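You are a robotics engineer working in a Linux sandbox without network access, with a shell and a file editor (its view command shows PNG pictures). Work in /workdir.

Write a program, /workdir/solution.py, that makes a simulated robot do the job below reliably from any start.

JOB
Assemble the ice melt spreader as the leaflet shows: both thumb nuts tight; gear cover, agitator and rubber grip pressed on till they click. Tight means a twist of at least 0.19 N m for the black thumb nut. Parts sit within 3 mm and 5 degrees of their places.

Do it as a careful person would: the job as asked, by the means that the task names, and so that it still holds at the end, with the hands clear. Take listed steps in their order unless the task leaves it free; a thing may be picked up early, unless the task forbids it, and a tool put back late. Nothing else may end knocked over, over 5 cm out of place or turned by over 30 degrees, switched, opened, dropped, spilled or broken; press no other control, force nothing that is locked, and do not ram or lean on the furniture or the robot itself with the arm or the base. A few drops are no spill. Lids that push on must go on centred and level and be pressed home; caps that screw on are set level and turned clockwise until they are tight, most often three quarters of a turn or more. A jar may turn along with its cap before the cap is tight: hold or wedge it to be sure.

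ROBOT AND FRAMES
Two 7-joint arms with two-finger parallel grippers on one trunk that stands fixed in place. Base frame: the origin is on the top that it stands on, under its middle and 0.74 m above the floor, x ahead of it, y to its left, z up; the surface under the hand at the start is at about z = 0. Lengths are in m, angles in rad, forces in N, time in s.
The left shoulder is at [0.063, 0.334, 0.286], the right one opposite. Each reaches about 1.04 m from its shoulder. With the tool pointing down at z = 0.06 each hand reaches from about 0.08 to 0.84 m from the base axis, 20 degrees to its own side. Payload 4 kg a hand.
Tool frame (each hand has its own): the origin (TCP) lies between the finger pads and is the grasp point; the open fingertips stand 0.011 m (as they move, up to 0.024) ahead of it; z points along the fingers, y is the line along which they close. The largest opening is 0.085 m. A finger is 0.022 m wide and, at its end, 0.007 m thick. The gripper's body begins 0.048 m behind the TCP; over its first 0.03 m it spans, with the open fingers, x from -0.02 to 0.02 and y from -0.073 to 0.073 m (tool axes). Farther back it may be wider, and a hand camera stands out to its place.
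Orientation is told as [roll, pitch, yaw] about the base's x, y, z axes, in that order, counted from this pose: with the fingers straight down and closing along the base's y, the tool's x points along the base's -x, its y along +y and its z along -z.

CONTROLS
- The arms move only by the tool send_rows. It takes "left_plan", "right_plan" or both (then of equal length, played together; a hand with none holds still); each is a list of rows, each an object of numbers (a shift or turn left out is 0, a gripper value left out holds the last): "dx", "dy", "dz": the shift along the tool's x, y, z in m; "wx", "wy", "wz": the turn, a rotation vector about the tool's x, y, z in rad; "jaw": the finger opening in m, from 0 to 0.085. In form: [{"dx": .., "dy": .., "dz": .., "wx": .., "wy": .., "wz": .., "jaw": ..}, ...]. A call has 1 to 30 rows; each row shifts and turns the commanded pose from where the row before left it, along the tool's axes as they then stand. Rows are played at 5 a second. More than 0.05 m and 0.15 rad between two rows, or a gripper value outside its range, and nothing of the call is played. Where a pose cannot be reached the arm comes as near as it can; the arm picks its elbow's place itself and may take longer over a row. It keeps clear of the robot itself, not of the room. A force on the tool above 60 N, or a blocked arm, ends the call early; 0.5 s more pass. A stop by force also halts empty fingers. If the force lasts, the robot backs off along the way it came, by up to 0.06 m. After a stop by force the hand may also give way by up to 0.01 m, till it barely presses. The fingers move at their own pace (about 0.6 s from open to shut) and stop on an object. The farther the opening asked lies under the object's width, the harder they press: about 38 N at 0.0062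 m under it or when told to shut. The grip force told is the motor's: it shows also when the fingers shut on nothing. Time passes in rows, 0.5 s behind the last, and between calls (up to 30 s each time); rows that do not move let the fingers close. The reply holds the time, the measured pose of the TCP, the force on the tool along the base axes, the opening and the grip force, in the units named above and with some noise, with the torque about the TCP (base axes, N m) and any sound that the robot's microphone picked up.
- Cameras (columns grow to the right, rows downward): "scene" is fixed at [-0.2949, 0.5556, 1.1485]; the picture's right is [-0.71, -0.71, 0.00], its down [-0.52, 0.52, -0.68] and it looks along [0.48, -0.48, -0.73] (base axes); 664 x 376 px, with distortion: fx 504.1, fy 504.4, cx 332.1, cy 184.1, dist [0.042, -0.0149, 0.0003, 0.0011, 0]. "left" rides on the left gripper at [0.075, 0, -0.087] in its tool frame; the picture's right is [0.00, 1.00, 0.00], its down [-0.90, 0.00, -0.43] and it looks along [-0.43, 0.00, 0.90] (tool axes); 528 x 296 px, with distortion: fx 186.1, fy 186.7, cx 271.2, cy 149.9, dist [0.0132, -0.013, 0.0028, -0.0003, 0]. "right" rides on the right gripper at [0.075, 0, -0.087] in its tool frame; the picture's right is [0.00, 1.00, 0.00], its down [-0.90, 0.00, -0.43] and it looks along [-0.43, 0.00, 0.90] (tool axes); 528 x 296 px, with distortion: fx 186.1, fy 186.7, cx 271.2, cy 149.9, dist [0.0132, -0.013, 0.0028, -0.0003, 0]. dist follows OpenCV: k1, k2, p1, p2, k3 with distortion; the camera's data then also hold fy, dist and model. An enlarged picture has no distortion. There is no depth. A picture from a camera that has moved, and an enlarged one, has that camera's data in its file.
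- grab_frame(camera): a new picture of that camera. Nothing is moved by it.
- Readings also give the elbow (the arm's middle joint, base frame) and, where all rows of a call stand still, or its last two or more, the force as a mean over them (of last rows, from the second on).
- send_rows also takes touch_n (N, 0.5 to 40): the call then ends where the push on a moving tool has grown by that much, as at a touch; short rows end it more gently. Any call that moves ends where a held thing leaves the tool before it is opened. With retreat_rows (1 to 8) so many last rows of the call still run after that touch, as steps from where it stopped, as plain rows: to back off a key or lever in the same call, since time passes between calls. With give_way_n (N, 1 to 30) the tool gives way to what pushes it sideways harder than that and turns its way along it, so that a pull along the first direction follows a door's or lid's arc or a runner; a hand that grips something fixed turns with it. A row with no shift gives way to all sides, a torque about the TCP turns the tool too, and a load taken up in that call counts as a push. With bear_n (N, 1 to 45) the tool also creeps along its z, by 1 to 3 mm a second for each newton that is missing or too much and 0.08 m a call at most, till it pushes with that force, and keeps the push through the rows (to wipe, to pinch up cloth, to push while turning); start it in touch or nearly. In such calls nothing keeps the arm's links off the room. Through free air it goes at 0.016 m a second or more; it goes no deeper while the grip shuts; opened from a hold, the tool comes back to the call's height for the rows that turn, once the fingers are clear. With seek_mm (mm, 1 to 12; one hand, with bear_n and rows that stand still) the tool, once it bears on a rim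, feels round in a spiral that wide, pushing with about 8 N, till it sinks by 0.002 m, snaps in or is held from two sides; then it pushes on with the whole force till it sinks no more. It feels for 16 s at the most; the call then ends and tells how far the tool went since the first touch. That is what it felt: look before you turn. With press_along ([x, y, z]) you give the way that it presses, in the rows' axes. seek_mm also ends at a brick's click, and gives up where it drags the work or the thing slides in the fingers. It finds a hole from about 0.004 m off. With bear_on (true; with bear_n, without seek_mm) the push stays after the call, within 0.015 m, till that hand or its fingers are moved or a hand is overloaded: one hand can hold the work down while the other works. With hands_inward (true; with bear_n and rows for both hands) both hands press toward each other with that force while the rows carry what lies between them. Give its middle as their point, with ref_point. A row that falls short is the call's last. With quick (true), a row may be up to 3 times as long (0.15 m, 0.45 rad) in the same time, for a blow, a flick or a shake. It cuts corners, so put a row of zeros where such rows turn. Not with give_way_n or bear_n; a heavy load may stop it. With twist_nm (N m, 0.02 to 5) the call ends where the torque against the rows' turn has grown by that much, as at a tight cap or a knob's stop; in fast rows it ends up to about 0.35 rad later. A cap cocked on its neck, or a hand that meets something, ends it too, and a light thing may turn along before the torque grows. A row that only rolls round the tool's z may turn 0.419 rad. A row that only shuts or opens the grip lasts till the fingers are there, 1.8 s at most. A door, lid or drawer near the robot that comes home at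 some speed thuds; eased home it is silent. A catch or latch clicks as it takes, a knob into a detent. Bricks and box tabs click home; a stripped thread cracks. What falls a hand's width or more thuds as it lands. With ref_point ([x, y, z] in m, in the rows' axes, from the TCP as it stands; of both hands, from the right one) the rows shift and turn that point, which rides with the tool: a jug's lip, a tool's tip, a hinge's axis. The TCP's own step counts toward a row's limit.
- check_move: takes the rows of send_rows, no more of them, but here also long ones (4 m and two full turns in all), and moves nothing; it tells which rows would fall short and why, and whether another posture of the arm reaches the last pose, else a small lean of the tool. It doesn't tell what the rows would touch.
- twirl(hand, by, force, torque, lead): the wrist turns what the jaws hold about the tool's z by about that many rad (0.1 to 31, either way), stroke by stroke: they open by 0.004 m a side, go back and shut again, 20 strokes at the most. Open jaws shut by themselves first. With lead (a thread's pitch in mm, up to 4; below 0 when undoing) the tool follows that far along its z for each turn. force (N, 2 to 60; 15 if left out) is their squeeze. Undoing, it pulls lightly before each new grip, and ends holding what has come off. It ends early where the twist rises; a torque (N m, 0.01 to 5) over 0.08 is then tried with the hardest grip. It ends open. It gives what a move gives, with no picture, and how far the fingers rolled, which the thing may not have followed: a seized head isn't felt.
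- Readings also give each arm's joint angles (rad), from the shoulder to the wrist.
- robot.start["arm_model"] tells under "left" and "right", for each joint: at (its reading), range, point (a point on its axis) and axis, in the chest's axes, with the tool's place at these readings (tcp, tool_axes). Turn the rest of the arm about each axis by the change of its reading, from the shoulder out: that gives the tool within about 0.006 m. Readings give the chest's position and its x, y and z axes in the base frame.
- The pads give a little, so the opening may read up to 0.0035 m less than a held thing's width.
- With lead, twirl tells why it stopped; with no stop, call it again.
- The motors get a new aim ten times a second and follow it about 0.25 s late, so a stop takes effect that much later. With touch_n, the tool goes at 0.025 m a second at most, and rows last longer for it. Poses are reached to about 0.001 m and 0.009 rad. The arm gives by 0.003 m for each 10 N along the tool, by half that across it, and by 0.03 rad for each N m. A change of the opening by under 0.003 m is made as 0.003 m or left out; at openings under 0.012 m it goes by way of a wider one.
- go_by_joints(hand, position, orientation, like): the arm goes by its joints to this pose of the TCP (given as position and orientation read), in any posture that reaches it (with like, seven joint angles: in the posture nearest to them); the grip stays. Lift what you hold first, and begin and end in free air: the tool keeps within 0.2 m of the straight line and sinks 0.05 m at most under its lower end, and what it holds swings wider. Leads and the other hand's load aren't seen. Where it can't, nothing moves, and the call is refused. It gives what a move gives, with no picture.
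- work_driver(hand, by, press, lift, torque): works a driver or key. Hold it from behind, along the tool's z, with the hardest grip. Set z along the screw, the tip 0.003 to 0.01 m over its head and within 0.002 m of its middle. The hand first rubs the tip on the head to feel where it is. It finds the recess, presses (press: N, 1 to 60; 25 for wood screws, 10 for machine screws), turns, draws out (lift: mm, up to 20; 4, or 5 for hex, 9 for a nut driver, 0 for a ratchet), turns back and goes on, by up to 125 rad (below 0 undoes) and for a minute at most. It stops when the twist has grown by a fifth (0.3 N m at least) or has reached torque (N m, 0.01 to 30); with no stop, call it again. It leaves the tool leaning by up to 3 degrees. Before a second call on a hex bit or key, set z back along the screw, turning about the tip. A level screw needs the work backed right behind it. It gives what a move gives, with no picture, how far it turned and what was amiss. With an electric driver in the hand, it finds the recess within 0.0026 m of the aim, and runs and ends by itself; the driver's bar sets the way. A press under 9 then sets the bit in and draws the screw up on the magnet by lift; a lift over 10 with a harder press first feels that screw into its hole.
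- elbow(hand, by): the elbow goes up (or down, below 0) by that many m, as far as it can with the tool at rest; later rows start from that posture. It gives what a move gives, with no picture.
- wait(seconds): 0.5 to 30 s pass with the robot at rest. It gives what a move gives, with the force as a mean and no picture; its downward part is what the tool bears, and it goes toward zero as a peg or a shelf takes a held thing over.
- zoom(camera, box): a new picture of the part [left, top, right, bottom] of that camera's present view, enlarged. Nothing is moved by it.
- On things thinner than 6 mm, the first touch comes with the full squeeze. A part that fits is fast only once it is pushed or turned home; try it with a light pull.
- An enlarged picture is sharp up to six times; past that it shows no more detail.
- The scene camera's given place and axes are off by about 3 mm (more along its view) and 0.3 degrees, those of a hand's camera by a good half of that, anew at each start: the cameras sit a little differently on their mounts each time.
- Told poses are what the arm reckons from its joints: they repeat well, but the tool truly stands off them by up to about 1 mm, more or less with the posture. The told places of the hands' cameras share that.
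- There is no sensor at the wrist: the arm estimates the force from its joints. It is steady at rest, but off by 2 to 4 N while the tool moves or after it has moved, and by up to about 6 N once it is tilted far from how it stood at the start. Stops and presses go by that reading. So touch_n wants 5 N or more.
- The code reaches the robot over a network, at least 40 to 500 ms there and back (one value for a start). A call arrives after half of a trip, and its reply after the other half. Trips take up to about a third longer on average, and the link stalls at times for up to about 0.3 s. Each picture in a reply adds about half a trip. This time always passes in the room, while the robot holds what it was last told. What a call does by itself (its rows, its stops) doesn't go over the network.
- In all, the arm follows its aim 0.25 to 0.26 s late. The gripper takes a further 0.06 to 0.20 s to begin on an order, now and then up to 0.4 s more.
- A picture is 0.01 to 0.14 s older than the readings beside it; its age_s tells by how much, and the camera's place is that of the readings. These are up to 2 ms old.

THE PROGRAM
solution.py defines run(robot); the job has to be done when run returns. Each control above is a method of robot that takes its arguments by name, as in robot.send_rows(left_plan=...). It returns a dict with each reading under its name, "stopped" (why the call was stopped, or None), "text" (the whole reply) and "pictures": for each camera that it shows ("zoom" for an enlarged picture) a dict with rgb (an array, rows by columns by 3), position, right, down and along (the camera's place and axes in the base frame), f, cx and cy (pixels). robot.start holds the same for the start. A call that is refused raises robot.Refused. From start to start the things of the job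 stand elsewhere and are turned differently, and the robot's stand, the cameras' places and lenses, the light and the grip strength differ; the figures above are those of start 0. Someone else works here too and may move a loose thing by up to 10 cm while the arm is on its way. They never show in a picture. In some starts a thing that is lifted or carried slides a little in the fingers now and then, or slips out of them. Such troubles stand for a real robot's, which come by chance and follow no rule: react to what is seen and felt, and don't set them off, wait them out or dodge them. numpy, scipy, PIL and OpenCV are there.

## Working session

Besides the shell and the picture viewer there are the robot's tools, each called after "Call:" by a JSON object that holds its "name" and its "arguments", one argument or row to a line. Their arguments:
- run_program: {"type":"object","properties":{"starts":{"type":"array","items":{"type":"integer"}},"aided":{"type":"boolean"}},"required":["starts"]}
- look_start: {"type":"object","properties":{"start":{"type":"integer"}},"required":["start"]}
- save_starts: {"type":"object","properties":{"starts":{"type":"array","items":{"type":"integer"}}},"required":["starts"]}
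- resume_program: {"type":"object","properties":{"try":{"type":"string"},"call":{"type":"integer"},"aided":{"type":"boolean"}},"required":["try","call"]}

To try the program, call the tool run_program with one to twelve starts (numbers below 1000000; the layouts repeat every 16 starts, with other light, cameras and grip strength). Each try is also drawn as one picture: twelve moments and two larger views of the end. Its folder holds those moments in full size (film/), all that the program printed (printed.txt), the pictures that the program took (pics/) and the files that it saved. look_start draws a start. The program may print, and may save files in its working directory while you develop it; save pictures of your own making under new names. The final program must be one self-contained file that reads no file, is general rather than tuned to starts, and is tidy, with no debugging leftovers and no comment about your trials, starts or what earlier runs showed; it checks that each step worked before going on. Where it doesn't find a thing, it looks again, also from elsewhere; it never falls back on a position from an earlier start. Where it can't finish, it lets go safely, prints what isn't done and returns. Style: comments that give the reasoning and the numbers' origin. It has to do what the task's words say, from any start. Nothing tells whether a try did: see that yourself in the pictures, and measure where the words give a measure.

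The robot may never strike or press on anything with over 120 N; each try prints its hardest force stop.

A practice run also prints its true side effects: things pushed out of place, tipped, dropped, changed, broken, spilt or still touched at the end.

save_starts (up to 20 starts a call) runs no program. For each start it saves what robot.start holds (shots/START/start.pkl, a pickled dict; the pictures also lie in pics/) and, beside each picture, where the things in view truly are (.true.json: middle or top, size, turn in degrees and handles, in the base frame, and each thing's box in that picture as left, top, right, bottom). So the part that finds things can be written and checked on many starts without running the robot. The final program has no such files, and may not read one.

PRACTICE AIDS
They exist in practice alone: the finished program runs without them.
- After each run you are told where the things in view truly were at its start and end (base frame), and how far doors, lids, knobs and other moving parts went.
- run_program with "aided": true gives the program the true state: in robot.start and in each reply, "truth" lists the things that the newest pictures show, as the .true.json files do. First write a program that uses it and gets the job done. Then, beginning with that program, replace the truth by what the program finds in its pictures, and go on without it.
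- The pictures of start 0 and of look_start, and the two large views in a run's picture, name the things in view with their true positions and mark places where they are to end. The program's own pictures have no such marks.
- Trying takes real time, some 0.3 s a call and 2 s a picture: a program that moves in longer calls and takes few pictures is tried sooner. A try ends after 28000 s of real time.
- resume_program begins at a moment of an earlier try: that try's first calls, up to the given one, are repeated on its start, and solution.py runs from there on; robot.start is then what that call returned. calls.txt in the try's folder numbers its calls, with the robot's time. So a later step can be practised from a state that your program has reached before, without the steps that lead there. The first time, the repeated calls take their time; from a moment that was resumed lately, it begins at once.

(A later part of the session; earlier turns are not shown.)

View /workdir/runs/102_start410/film.png

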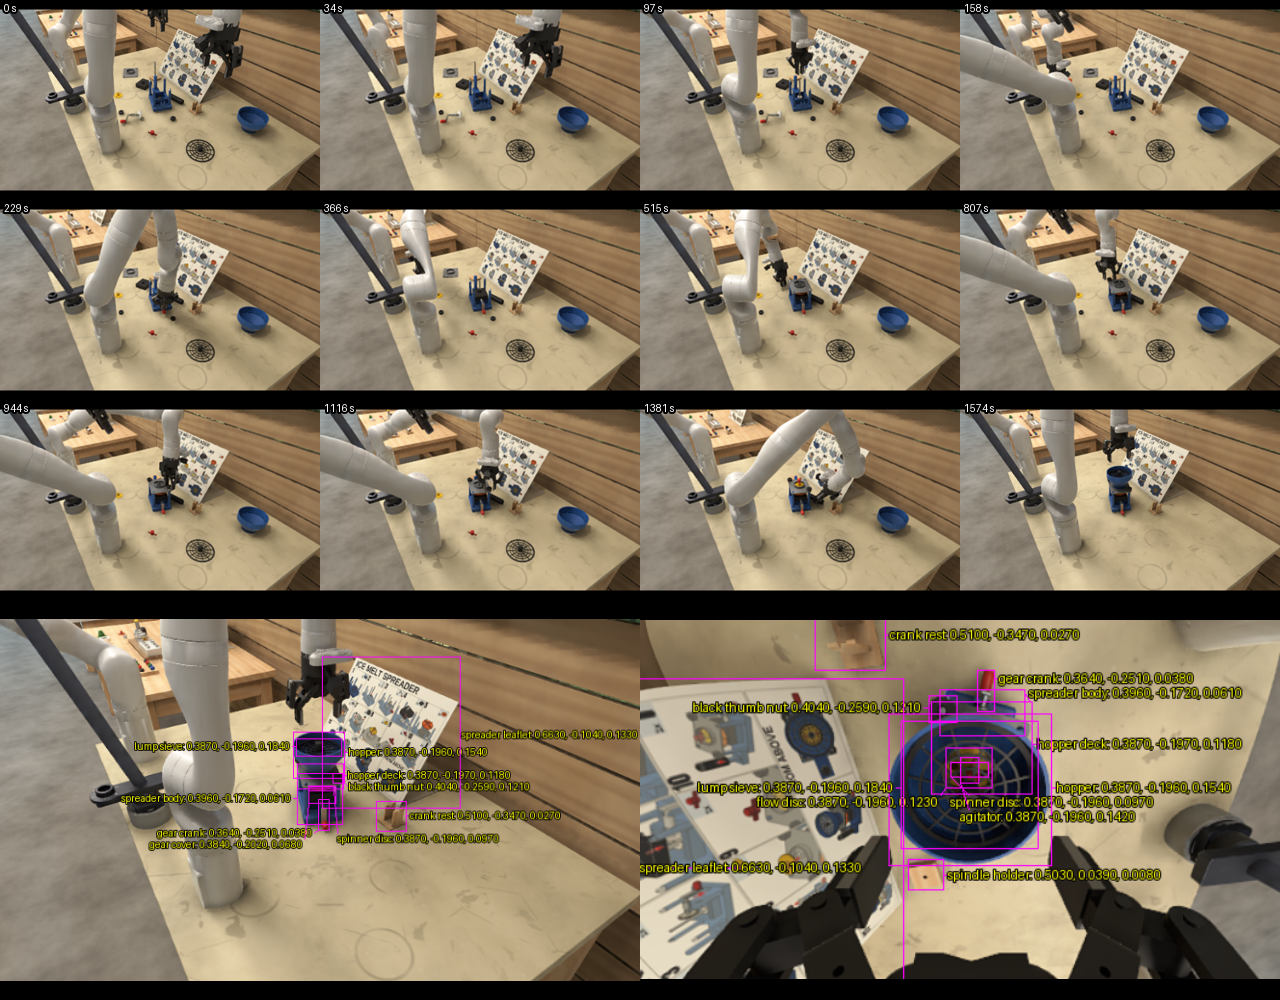

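View /workdir/runs/102_start415/film.png

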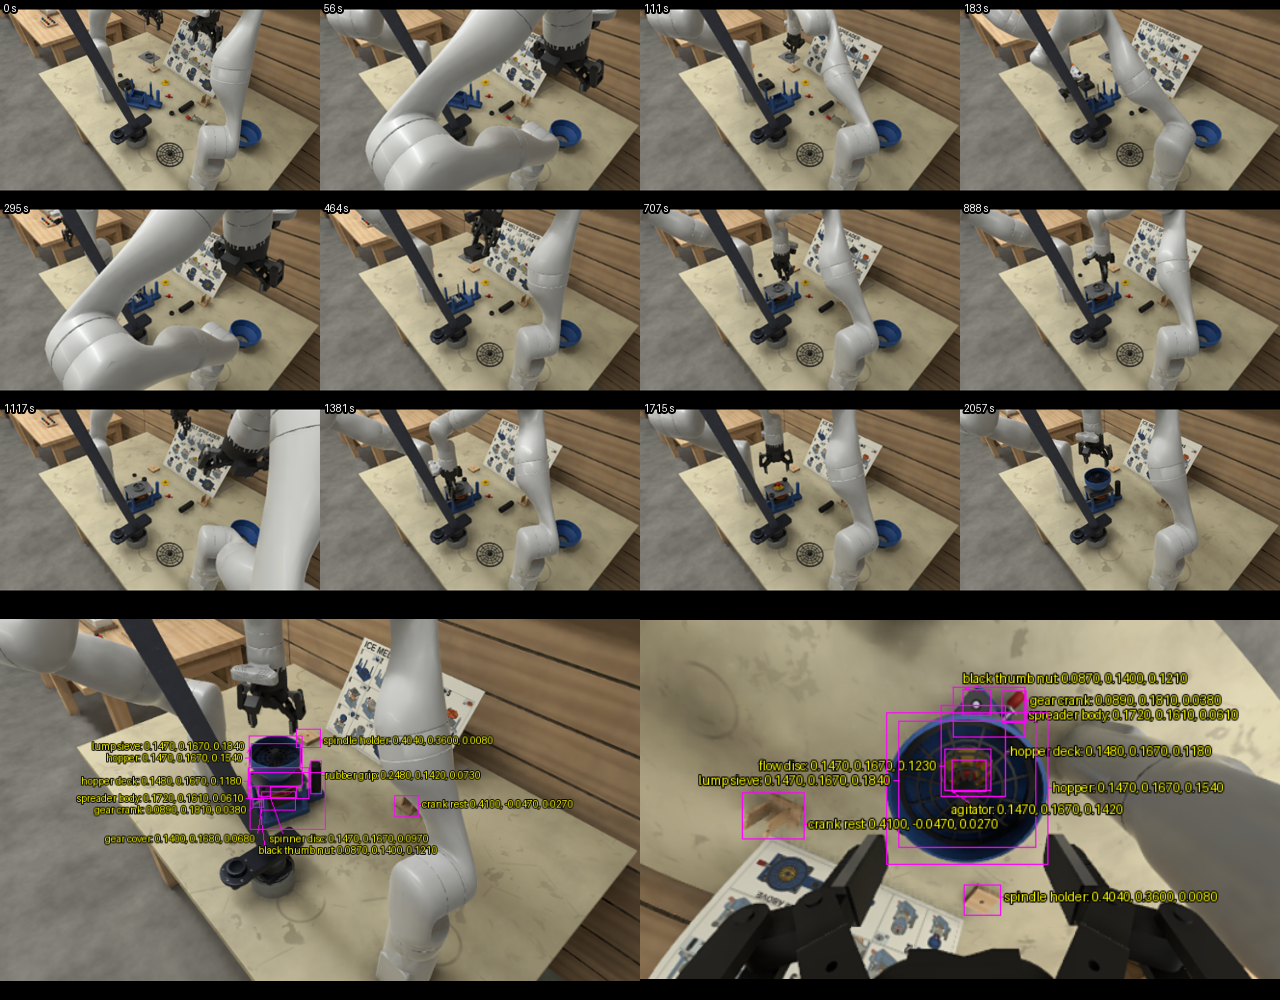

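```bash
cd /workdir && ls runs/102_start410 && ls runs/102_start410/pics | tail -8 && ls runs/102_start410/film && cat runs/102_start410/printed.txt && grep -c twirl runs/102_start410/calls.txt && sed -n 2330,2731p solution.py
```

```text
calls.txt
film
film.png
pics
printed.txt
solution.py
748_zoom.json
748_zoom.png
749_zoom.json
749_zoom.png
757_zoom.json
757_zoom.png
758_zoom.json
758_zoom.png
00_0s.png
01_34s.png
02_97s.png
03_158s.png
04_229s.png
05_366s.png
06_515s.png
07_807s.png
08_944s.png
09_1116s.png
10_1381s.png
11_1574s.png
The spreader is assembled.
34
            T = shift(*(ahead * toward + side * across + up * UP)) @ over
            seen = hand.camera(T, hand.width, hand.load()).clear(ring).mean()
            options.append((0.3 * (1 - seen) + ahead + 1.5 * abs(side) + up, T))
        for _, T in sorted(options, key=lambda option: option[0]):
            q = hand.arm.solve(T, 0.15)
            if q is not None and hand.clearance(q, hand.width, load=(part, hand.hold)) > 4 * MM:
                return T
        raise Trouble(f'there is no room to look at the place of the {part.name}')

    def bring(self, hand, part, seat):
        """Carries the part to a little above its first guide, measuring both on the way."""
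        hand.travel(self.viewpoint(hand, part, seat), [self.body.pose @ seat @ inv(hand.hold)])
        self.fit_hold(hand)
        if not part.usable(hand.hold):
            raise Askew(f'the {part.name} has slid in the fingers')
        views = self.look_at_body(hand, self.target(part, seat))
        self.fit_body(views, 12 * MM)
        if part.on_spindle:
            self.fit_spindle(views)
        hand.reach(raised(self.body.pose @ seat @ inv(hand.hold), self.over_seat(part, seat)))
        if self.over_seat(part, seat) > part.guides[0] + 0.03:
            hand.reach(raised(self.body.pose @ seat @ inv(hand.hold), part.guides[0] + 0.02))
        views += self.look_at_body(hand, self.target(part, seat))
        self.fit_body(views, 2 * MM)
        if part.on_spindle:
            self.fit_spindle(views)

    def sight(self, hand):
        """Measures the assembly and the part in the same pictures, so that the camera's errors drop out."""
        part = hand.held
        hand.settle()
        views = [hand.look(apply(self.body.pose, self.assembly().outline()), 5 * MM),
                 hand.look(apply(part.pose, part.outline), 20 * MM)]
        self.fit_body(views, 2 * MM)
        self.fit_hold(hand, views)

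    def height(self, hand, seat):
        """How far the part in the hand is above its seat."""
        return hand.held.pose[2, 3] - (self.body.pose @ seat)[2, 3]

    def lower(self, hand, depth, force=6, step=1.5 * MM):
        """Goes down by depth or till the part touches. Tells whether it touched."""
        return bool(hand.move(raised(hand.aim, -depth), step=step, touch_n=force)['stopped'])

    def goal(self, part, seat, guide):
        """The part's pose where it meets this guide; the first may be the top of the leaning spindle."""
        T = raised(self.body.pose @ seat, guide)
        if part.on_spindle and guide == part.guides[0]:
            T[:2, 3] = apply(self.parts[0].pose, (0, 0, 117 * MM))[:2]
        return T

    def pass_guide(self, hand, part, seat, guide):
        """Brings the part past a guide. Where it lands on it, it is lifted and tried a little aside."""
        for attempt, aside in enumerate(part.asides(guide)):
            goal = self.goal(part, seat, guide) @ shift(*aside)
            hand.reach(raised(goal, 2.5 * MM) @ inv(hand.hold), step=3 * MM, point=hand.hold[:3, 3], within=0.4 * MM)
            self.lower(hand, 2.5 * MM + part.dip, force=6 + 2 * (attempt > 1), step=0.8 * MM)
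            through = guide - part.dip + 2 * MM
            # A nut does not slip over its stud: its thread starts at the very top.
            if isinstance(part, Nut):
                return
            # The fingers squeeze the grip's mouth oval, so it wants a firm push once the post's tip is in it.
            if isinstance(part, Grip) and self.height(hand, seat) < guide - 0.7 * MM:
                self.lower(hand, 12 * MM, force=13, step=0.8 * MM)
            # The crank is held so far from its collars that it swivels in the fingers before a touch is felt.
            if isinstance(part, Crank) or (attempt % 3 == 0 and self.height(hand, seat) >= through):
                self.sight(hand)
            if self.height(hand, seat) < through:
                return
        part.lead = 0.0     # it may be the wrong way round after all
        raise Trouble(f'the {part.name} does not go on')

    def hook_on(self, hand, cover, seat):
        """The cover's skirt has 0.3 mm of play on the gearbox, less than the arm can aim. So it is tipped
        by 3 degrees, its low corner is hooked over the gearbox's and drawn against it, which lines the two
        up, and then it is swung level."""
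        for side in (-1, 1) * 3:
            out = unit(np.array([-1.0, side, 0]))       # the crank's gear keeps the spindle from leaning to +x
            tip = turn(*np.cross(UP, out) * 3 * DEG)
            # Heights and offsets in mm: over the corner, 0.8 mm past its top, drawn in, and level.
            way = (11, 1.7, tip), (5.2, 1.7, tip), (5.2, -1, tip), (1.5, -1, np.eye(4))
            start, *moves = (raised(self.body.pose @ seat, height * MM) @ shift(*out * aside * MM) @ T @ inv(hand.hold)
                             for height, aside, T in way)
            hand.reach(start, step=3 * MM, point=hand.hold[:3, 3], within=0.5 * MM, force=18)
            for T in moves:
                hand.move(T, step=0.6 * MM, still=1, touch_n=16)
            if cover.clicked or self.height(hand, seat) < 4.4 * MM:
                return
            hand.move(raised(hand.aim, 7 * MM), step=2 * MM)
            self.sight(hand)
        raise Trouble(f'the {cover.name} does not go on')

    def put_in(self, hand, part, seat):
        """Threads the part over its guides."""
        self.bring(hand, part, seat)
        for guide in part.guides:
            if self.height(hand, seat) > guide + 0.03:
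                self.lower(hand, self.height(hand, seat) - guide - 8 * MM, step=3 * MM)
                self.sight(hand)
            if isinstance(part, Cover) and guide == part.guides[1]:
                self.hook_on(hand, part, seat)
            else:
                self.pass_guide(hand, part, seat, guide)

    def put_home(self, hand, part, seat):
        """Brings the part down onto its seat, presses or screws it fast, and lets go.
        Gives the height above the seat at which it was felt to stop."""
        if self.height(hand, seat) > 0.025:
            hand.move(raised(self.body.pose @ seat, 15 * MM) @ inv(hand.hold), step=3 * MM, touch_n=6)
        if not isinstance(part, Nut):
            self.lower(hand, self.height(hand, seat) + 5 * MM)
        for force in (20, 33, 40) if part.clicks else ():
            if not part.clicked:
                # The way has to last till the force is there: a stretched arm gives by 0.7 mm for each newton.
                self.lower(hand, max(self.height(hand, seat), 0) + force * 0.7 * MM, force)
                hand.move(hand.tool, still=1)
        felt = self.height(hand, seat)
        hand.held, part.fitted = None, inv(self.body.pose) @ part.pose
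        if isinstance(part, Nut):
            self.screw_down(hand, part)
        else:
            hand.jaws(hand.width + 7 * MM)
        hand.move(raised(hand.aim, 0.01), step=5 * MM)
        hand.move(raised(hand.aim, 0.05))
        return felt

    def measure(self, hand, part, seat, sure=SURE):
        """Finds a part that has been let go at or somewhat above its seat. Gives its offset from that."""
        views = self.look_at_body(hand, part.centre())
        self.fit_body(views, without=part)
        others, goal = [(self.assembly(part), self.body.pose)], self.body.pose @ seat
        spins = [spun(goal, angle, goal[:3, 3]) for angle in np.arange(-3, 4) * 4 * DEG * part.stands]
        heights = np.arange(0, part.guides[0] + 3 * MM, MM)[:, None] * UP
        guesses = sweep(views, part.shape, spins, heights, 1.5 * MM, others, 2)
        fits = [refine(views, part.shape, T, (0.7 * MM, 0.7 * MM, 2 * MM, 0.03, 0.03, 0.1), part.fit_frame(T), others)
                for T in [goal, *part.misses(goal), *(guess for _, guess in guesses)]]
        share, T = max(((support(views, part.shape, T, others)[0] + 0.03 * (T is fits[0]), T) for T in fits), key=FIRST)
        if share < sure:
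            part.fall()
            raise Trouble(f'the {part.name} is not at its place')
        part.pose, part.fitted, part.lost, part.fallen = T, inv(self.body.pose) @ T, False, False
        return (T - goal)[:3, 3], rotvec(T @ inv(goal))

    # -- the thumb nuts

    def screw_down(self, hand, nut):
        """Runs the nut down its stud, some six turns, and tightens it."""
        first = heading(hand.aim @ DOWN) + nut.swing
        for _ in range(8):
            # One short stroke at a time keeps the elbow and the camera within the room that was planned for.
            for _ in range(6):
                stroke = hand.room_to_roll(wrap(heading(hand.aim @ DOWN) - first) + 2 * nut.swing)
                # With this light squeeze the fingers slip on a seated nut before they could turn the body along.
                reply = hand.call('twirl', hand=hand.name, by=stroke, force=12, torque=0.08, lead=PITCH / MM)
                stopped, hand.aim = reply['stopped'], hand.tool
                hand.jaws(nut.width + 14 * MM)
                hand.move(hand.aim @ turn(z=wrap(heading(hand.aim @ DOWN) - first)))
                if stopped:
                    break
            height = self.measure(hand, nut, nut.seat)[0][2]
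            if height > nut.guides[0] + 2 * MM:
                raise Trouble(f'the {nut.name} has not caught its thread')
            nut.fitted = raised(nut.seat, max(height, 0))       # its thread keeps it straight
            x, y, z = apply(self.body.pose, nut.fitted[:3, 3])
            hand.room_to_roll(2 * nut.swing)
            hand.reach(upright(x, y, first, z) @ pinch(0, nut.width, nut.tips + 1), within=0.6 * MM)
            if height < (4 * MM if stopped else 0.5 * MM) and self.tighten(hand, nut):
                return
        raise Trouble(f'the {nut.name} does not get tight')

    def tighten(self, hand, nut):
        """Turns the nut on with the hardest grip, and tells whether the twist has reached TIGHT.

        Only its weight holds the body. It stands up to brisk strokes of 0.4 N m while its far end rests on
        the table, so the hand bears down by 3 mm and leans by 2 degrees toward that end. The twist is read at
        rest after each stroke, as it is too noisy while the arm moves; by then it has eased, so it errs low."""

        def stroke():
            hand.move(hand.aim @ turn(z=0.099))
            return hand.twist

        idle, twists = np.mean([stroke() for _ in range(6)]), []
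        hand.jaws(0)
        if hand.width < nut.width - 5 * MM:
            raise Trouble(f'the {nut.name} is not between the fingers')
        across = np.cross(UP, unit((self.body.pose[:3, 3] - nut.centre()) * (1, 1, 0)))
        bearing_down = nudge(np.eye(4), (0, 0, -3 * MM, *across * 2 * DEG), shift(*nut.centre()))
        hand.move(bearing_down @ hand.aim, step=1.5 * MM)
        # Weak fingers slip and bite again on each of the nut's 12 lobes, every five strokes. After eight
        # the body is looked at again, since it may have turned along after all.
        while len(twists) < 8 and np.sum(twists[-3:]) < 3 * TIGHT:
            twists.append(stroke() - idle)
        stroke()        # one more, for good measure
        hand.move(inv(bearing_down) @ hand.aim, step=1.5 * MM)
        hand.jaws(nut.width + 14 * MM)
        hand.move(hand.aim @ turn(z=-0.099 * len(twists)))
        return np.sum(twists[-3:]) >= 3 * TIGHT

    # -- the whole job

    def set_down(self, hand, T):
        """Puts the part in the hand down on the table at the pose T."""
        part, planned = hand.held, T @ inv(hand.hold)
        hand.travel(raised(planned, HOVER), [planned])
        with contextlib.suppress(Askew):
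            self.fit_hold(hand)
        # The hand makes up for a swing of the part only if it has room; else the part tips as it touches down.
        goal = T @ inv(hand.hold)
        if hand.line_clearance([hand.aim, raised(goal, 15 * MM), goal], hand.width + 16 * MM) < 0:
            goal = raised(planned, max(-apply(planned @ hand.hold, part.corners)[:, 2].min(), 0))
        hand.reach(raised(goal, 15 * MM))
        self.lower(hand, 30 * MM)
        tipped = part.tipped(part.pose)
        part.pose, hand.held = part.lying(part.pose), None
        hand.jaws(hand.width + 16 * MM)
        hand.move(raised(hand.aim, HOVER))
        # On its side it may roll or tip, and a part that has been righted may yet be upside down.
        if part.fallen or tipped > 8 * DEG:
            part.fall()
            self.rise(hand)

    def drag(self, part):
        """Draws a part out of a corner that leaves no room for the fingers, with their shut tips set on its top."""
        hand, T, way = self.dragging(part)
        self.busy, before = hand, part.centre()
        hand.travel(raised(T, HOVER), [T])
        hand.calibrate()
        self.fit_part(part, [hand.look(apply(part.pose, part.outline), 18 * MM)], 14 * MM)
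        T = shift(*part.centre() - before) @ T
        part.pose = shift(*way) @ part.pose
        part.fall()
        hand.jaws(0)
        hand.reach(raised(T, 8 * MM))
        if self.lower(hand, 16 * MM):
            hand.move(shift(*way) @ hand.aim, step=3 * MM, bear_n=6, press_along=(-hand.tool[2, :3]).tolist())
        hand.move(raised(hand.aim, 0.02), step=5 * MM)
        self.rise(hand)

    def carry(self, part, hand, grasp, T):
        self.busy = hand
        self.take(hand, part, grasp._replace(fits=False))
        self.lift(hand)
        self.set_down(hand, T)

    def put_aside(self, hand):
        """Frees a hand of its part, on whatever free spot it reaches."""
        part, takes = hand.held, [(0, hand, hand.grasp._replace(pose=inv(hand.hold)))]
        self.passages.clear()
        # If the part has slid up or swung, the fingertips reach the table first, and it is let go just above.
        for rest, height in itertools.product(part.stages(part.pose), (0, 6 * MM, 12 * MM)):
            for options in filter(None, self.put_downs(part, takes, raised(rest, height))):
                return self.set_down(hand, options[0][-1])
        raise Trouble(f'there is no room to put the {part.name} down')

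    def push_body(self, hand, grasp, T):
        self.grip(hand, self.body, grasp)
        hand.move(T @ inv(self.body.pose) @ hand.aim, step=4 * MM, touch_n=20)
        self.set_body(hand.tool @ inv(grasp.pose))
        hand.jaws(self.body.opening(grasp))
        self.lift(hand)
        self.fit_body(self.look_at_body(hand, self.body.centre()), 12 * MM)

    def fetch(self, part):
        """Takes a part up with the hand and the grasp that put it in best."""
        for _ in range(4):
            if part.fallen:
                righting = self.righting(part)
                if righting:
                    self.carry(part, *righting)
                else:
                    self.drag(part)
                self.find([part])
        self.passages.clear()
        cost, hand, grasp = (0, None, None) if part.fallen else self.plan(part, part.pose)
        # Setting a part down and taking it anew is worth it where the hand would lean far.
        awkward = cost > AWKWARD and not part.is_on()
        detour = awkward and (self.detour(part, EASY) or self.detour(part, min(cost - 1, 9)))
        if detour:
            self.carry(part, *detour)
            self.passages.clear()
            cost, hand, grasp = self.plan(part, part.pose)
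        if hand is None:
            if part.fitted is None and not self.takes(part, part.pose, part.grasps()):
                self.drag(part)
            raise Trouble(f'no hand can bring the {part.name} to its place')
        self.busy = hand
        self.take(hand, part, grasp)

    def install(self, part):
        """One attempt at a part, from wherever it is: on the table, in a hand, or not quite in its place."""
        self.find([self.body])
        # A part that slips right over its seat falls onto it.
        if part.lost and part.fallen and norm((inv(self.body.pose) @ part.pose - part.seat)[:2, 3]) < 10 * MM:
            with contextlib.suppress(Trouble):
                part.pose = self.body.pose @ self.nearest_seat(part)
                self.measure(self.busy, part, self.nearest_seat(part), part.plain)
        self.find([part, self.body])
        push = None if self.body.placed else self.better_stand()
        if push:
            self.busy = push[0]
            self.push_body(*push)
        self.body.placed = True
        was_on = part.is_on()
        if not self.busy.held:
            self.fetch(part)
        hand = self.busy
        cost, seat = self.best_seat(hand, part, hand.grasp)
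        if was_on:
            seat = self.nearest_seat(part)
            angle = rotvec(self.body.pose @ seat @ inv(part.pose))[2] if part.period else 0
            hand.move(spun(hand.aim, angle, part.pose[:3, 3]), touch_n=8)
        elif cost == np.inf:
            raise Askew(f'the {part.name} cannot be put in as it is held')
        else:
            self.lift(hand)
            self.put_in(hand, part, seat)
        felt = self.put_home(hand, part, seat)
        offset, turned = self.measure(hand, part, seat)
        if part.clicks and not part.clicked:
            raise Trouble(f'the {part.name} has not clicked')
        # Touch tells the height to 2 mm and a look from above to 3 mm, whereas a part that has caught
        # on something stands at least 6 mm too high.
        if not (part.clicked or min(felt, offset[2]) < 3 * MM and offset[2] < 6 * MM and norm(offset[:2]) < 2.5 * MM):
            raise Trouble(f'the {part.name} is not home')
        # Five degrees are allowed. From 2.8 on it is worth one try to do better, if the hand has room.
        self.passages.clear()
        angle = abs(turned[2]) if part.period else 0
        if angle > 4 * DEG or angle > 2.8 * DEG and not was_on and self.plan(part, part.pose)[1]:
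            raise Trouble(f'the {part.name} is turned')
        part.fitted = seat
        if part is self.parts[0]:
            part.set_shape(spindle_shape(faces=()))
        hand.jaws(WIDE)

    def rise(self, hand):
        """Takes a hand straight up out of its work, letting go of all but a part that it carries."""
        hand.settle()
        hand.aim = hand.tool
        if hand.held and hand.held.clicked:
            hand.held.fitted, hand.held = inv(self.body.pose) @ hand.held.pose, None
        if not hand.held:
            hand.jaws(hand.width + 8 * MM)
        if hand.way_back is not None:
            back, hand.way_back = hand.way_back, None
            hand.move(back, step=0.01, touch_n=15)
        for _ in range(8):
            free = hand.clearance(hand.q, hand.width, load=hand.cargo()) > 0.04 and hand.tool[2, 3] > 0.2
            # The arm stays under the shelf.
            up = raised(hand.aim, 0.04)
            if free or hand.arm.solve(up, 0.05) is None or hand.free_share(inv(hand.aim) @ up, 10 * MM) < 1:
                break
            hand.move(raised(hand.aim, 0.04), step=0.01)
        if not hand.held:
            hand.jaws(WIDE)

    def fit(self, part):
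        """Gets a part into its place; after each mishap it goes on from what is then seen."""
        trouble = None
        for attempt in range(12):
            try:
                if trouble:
                    self.rise(self.busy)
                    # Each mishap makes the other hand likelier to be chosen; most of all a way that is barred.
                    blame = 2 * self.mishaps[self.busy, part] + (1.6 if isinstance(trouble, Refusal) else 0.4)
                    self.mishaps[self.busy, part] = min(blame, 5)
                    if self.busy.held and (isinstance(trouble, Askew) or attempt % 2 == 0 or not self.busy.grasp.fits):
                        self.put_aside(self.busy)
                return self.install(part)
            except MISHAPS as found:
                trouble = found
                print(f'Mishap: {trouble}.')
        raise trouble

    def withdraw(self):
        """Leaves the hands empty and clear of the work."""
        hand = self.busy
        with contextlib.suppress(*MISHAPS):
            self.rise(hand)
            if hand.held:
                self.put_aside(hand)
        with contextlib.suppress(Trouble):
            if hand.held:
                self.lower(hand, hand.tool[2, 3], step=5 * MM)
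                hand.held = None
            self.rise(hand)


def run(robot):
    bench = Bench(robot)
    left = list(bench.parts)
    try:
        bench.find_leaflet()
        bench.search(bench.missing(), apply(bench.leaflet.pose, (-0.35, 0, 0)))
        while left:
            bench.fit(left[0])
            left.pop(0)
    except MISHAPS as trouble:
        print(f'Given up, as {trouble}. Not fitted: {", ".join(part.name for part in left)}.')
    else:
        print('The spreader is assembled.')
    bench.withdraw()
```

```bash
cd /workdir && ls runs/102_start410/pics/*.png | wc -l; ls runs/102_start410/pics/*.png | tail -60 | xargs -n1 basename | tr '\n' ' '; cat dev/show.py
```

```text
193
520_zoom.png 540_zoom.png 541_zoom.png 566_zoom.png 567_zoom.png 576_zoom.png 578_zoom.png 581_zoom.png 584_zoom.png 590_zoom.png 591_zoom.png 592_zoom.png 594_zoom.png 595_zoom.png 604_zoom.png 605_zoom.png 614_zoom.png 616_zoom.png 620_zoom.png 623_zoom.png 629_zoom.png 630_zoom.png 631_zoom.png 633_zoom.png 634_zoom.png 644_zoom.png 645_zoom.png 654_zoom.png 656_zoom.png 660_zoom.png 663_zoom.png 671_zoom.png 672_zoom.png 673_zoom.png 675_zoom.png 676_zoom.png 688_zoom.png 689_zoom.png 696_zoom.png 698_zoom.png 701_zoom.png 704_zoom.png 710_zoom.png 711_zoom.png 712_zoom.png 714_zoom.png 715_zoom.png 723_zoom.png 724_zoom.png 730_zoom.png 732_zoom.png 734_zoom.png 737_zoom.png 744_zoom.png 745_zoom.png 746_zoom.png 748_zoom.png 749_zoom.png 757_zoom.png 758_zoom.png # show.py rundir cols scale n1[:view] n2 ... : draws the fits noted in a run
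import pickle,glob,sys,os
for _f in sorted(glob.glob('/workdir/src/[a-y]_*.py')): exec(compile(open(_f).read(),_f,'exec'))
def unpack(p):
    if isinstance(p,list): return Group([(unpack(m),T) for m,T in p])
    s=Shape(); s.__dict__.update(p); s.tags=[None]*len(s.points); return s
def load_note(d,n):
    N=pickle.load(open(f'{d}/n{n}.pkl','rb')); V=[]
    for v in N['views']:
        T=v['pose']; pic=dict(right=T[:3,0],down=T[:3,1],along=T[:3,2],position=T[:3,3],rgb=cv2.imdecode(v['rgb'],1),f=v['f'],cx=v['centre'][0]+.5,cy=v['centre'][1]+.5)
        V.append(View(pic,T,[(unpack(s),t) for s,t in v['screens']]))
    N['views']=V; N['shape']=unpack(N['shape']); N['others']=[(unpack(s),t) for s,t in N['others']]
    return N
def draw(v,items,others=(),k=1,g=0.7,label=''):
    im=cv2.resize((255*(v.rgb[:,:,::-1]/255.)**g).astype(np.uint8),(int(528*k),int(296*k)),interpolation=cv2.INTER_CUBIC if k>=1 else cv2.INTER_AREA)
    kk=k*528/v.size[0]
    for sh,T in items:
        p,px,n=v.edges(sh,T,others)
        if len(p)==0: continue
        off,st=v.nearest_edges(px,n,2.5)
        for q,o,s in zip(px,off,st):
            good=s>EDGE_FLOOR and abs(o)<max(1,0.5*MM/v.pixel(T[:3,3]))
            cv2.circle(im,tuple(np.round(((q+0.5)*kk-0.5)*16).astype(int)),int(16*0.55*k**0.5),(0,255,0) if good else (0,0,255),-1,cv2.LINE_AA,4)
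    cv2.putText(im,label,(3,12),0,0.42,(0,255,255),1)
    return im
def sheet(ims,cols,out='/tmp/a.png'):
    ims=list(ims)
    while len(ims)%cols: ims.append(ims[0]*0)
    cv2.imwrite(out,np.vstack([np.hstack(ims[i:i+cols]) for i in range(0,len(ims),cols)]))
def rundir(a):
    return a if '/' in a else sorted(glob.glob('/workdir/runs/*_start'+a))[-1]
if __name__=='__main__' and len(sys.argv)>4:
    d=rundir(sys.argv[1]); ims=[]
    for a in sys.argv[4:]:
        n,_,i=a.partition(':'); N=load_note(d,n)
        for v in ([N['views'][int(i)]] if i else N['views']):
            ims.append(draw(v,[] if os.environ.get('RAW') else [(N['shape'],N['T'])],N['others'],float(sys.argv[3]),label=f"n{n} {N['label']}"))
    sheet(ims,int(sys.argv[2]))
```

```bash
cd /workdir && python3 -c "
import cv2,numpy as np
ims=[]
for n in (591,604,630,644):
    im=cv2.imread(f'runs/102_start410/pics/{n}_zoom.png'); im=cv2.resize(im,(660,370),interpolation=cv2.INTER_CUBIC)
    im=(255*(im/255.)**0.7).astype(np.uint8); cv2.putText(im,str(n),(4,16),0,0.6,(0,255,255),1); ims.append(im)
cv2.imwrite('/tmp/a.png',np.vstack([np.hstack(ims[:2]),np.hstack(ims[2:])]))"
```

```text
(no output)
```

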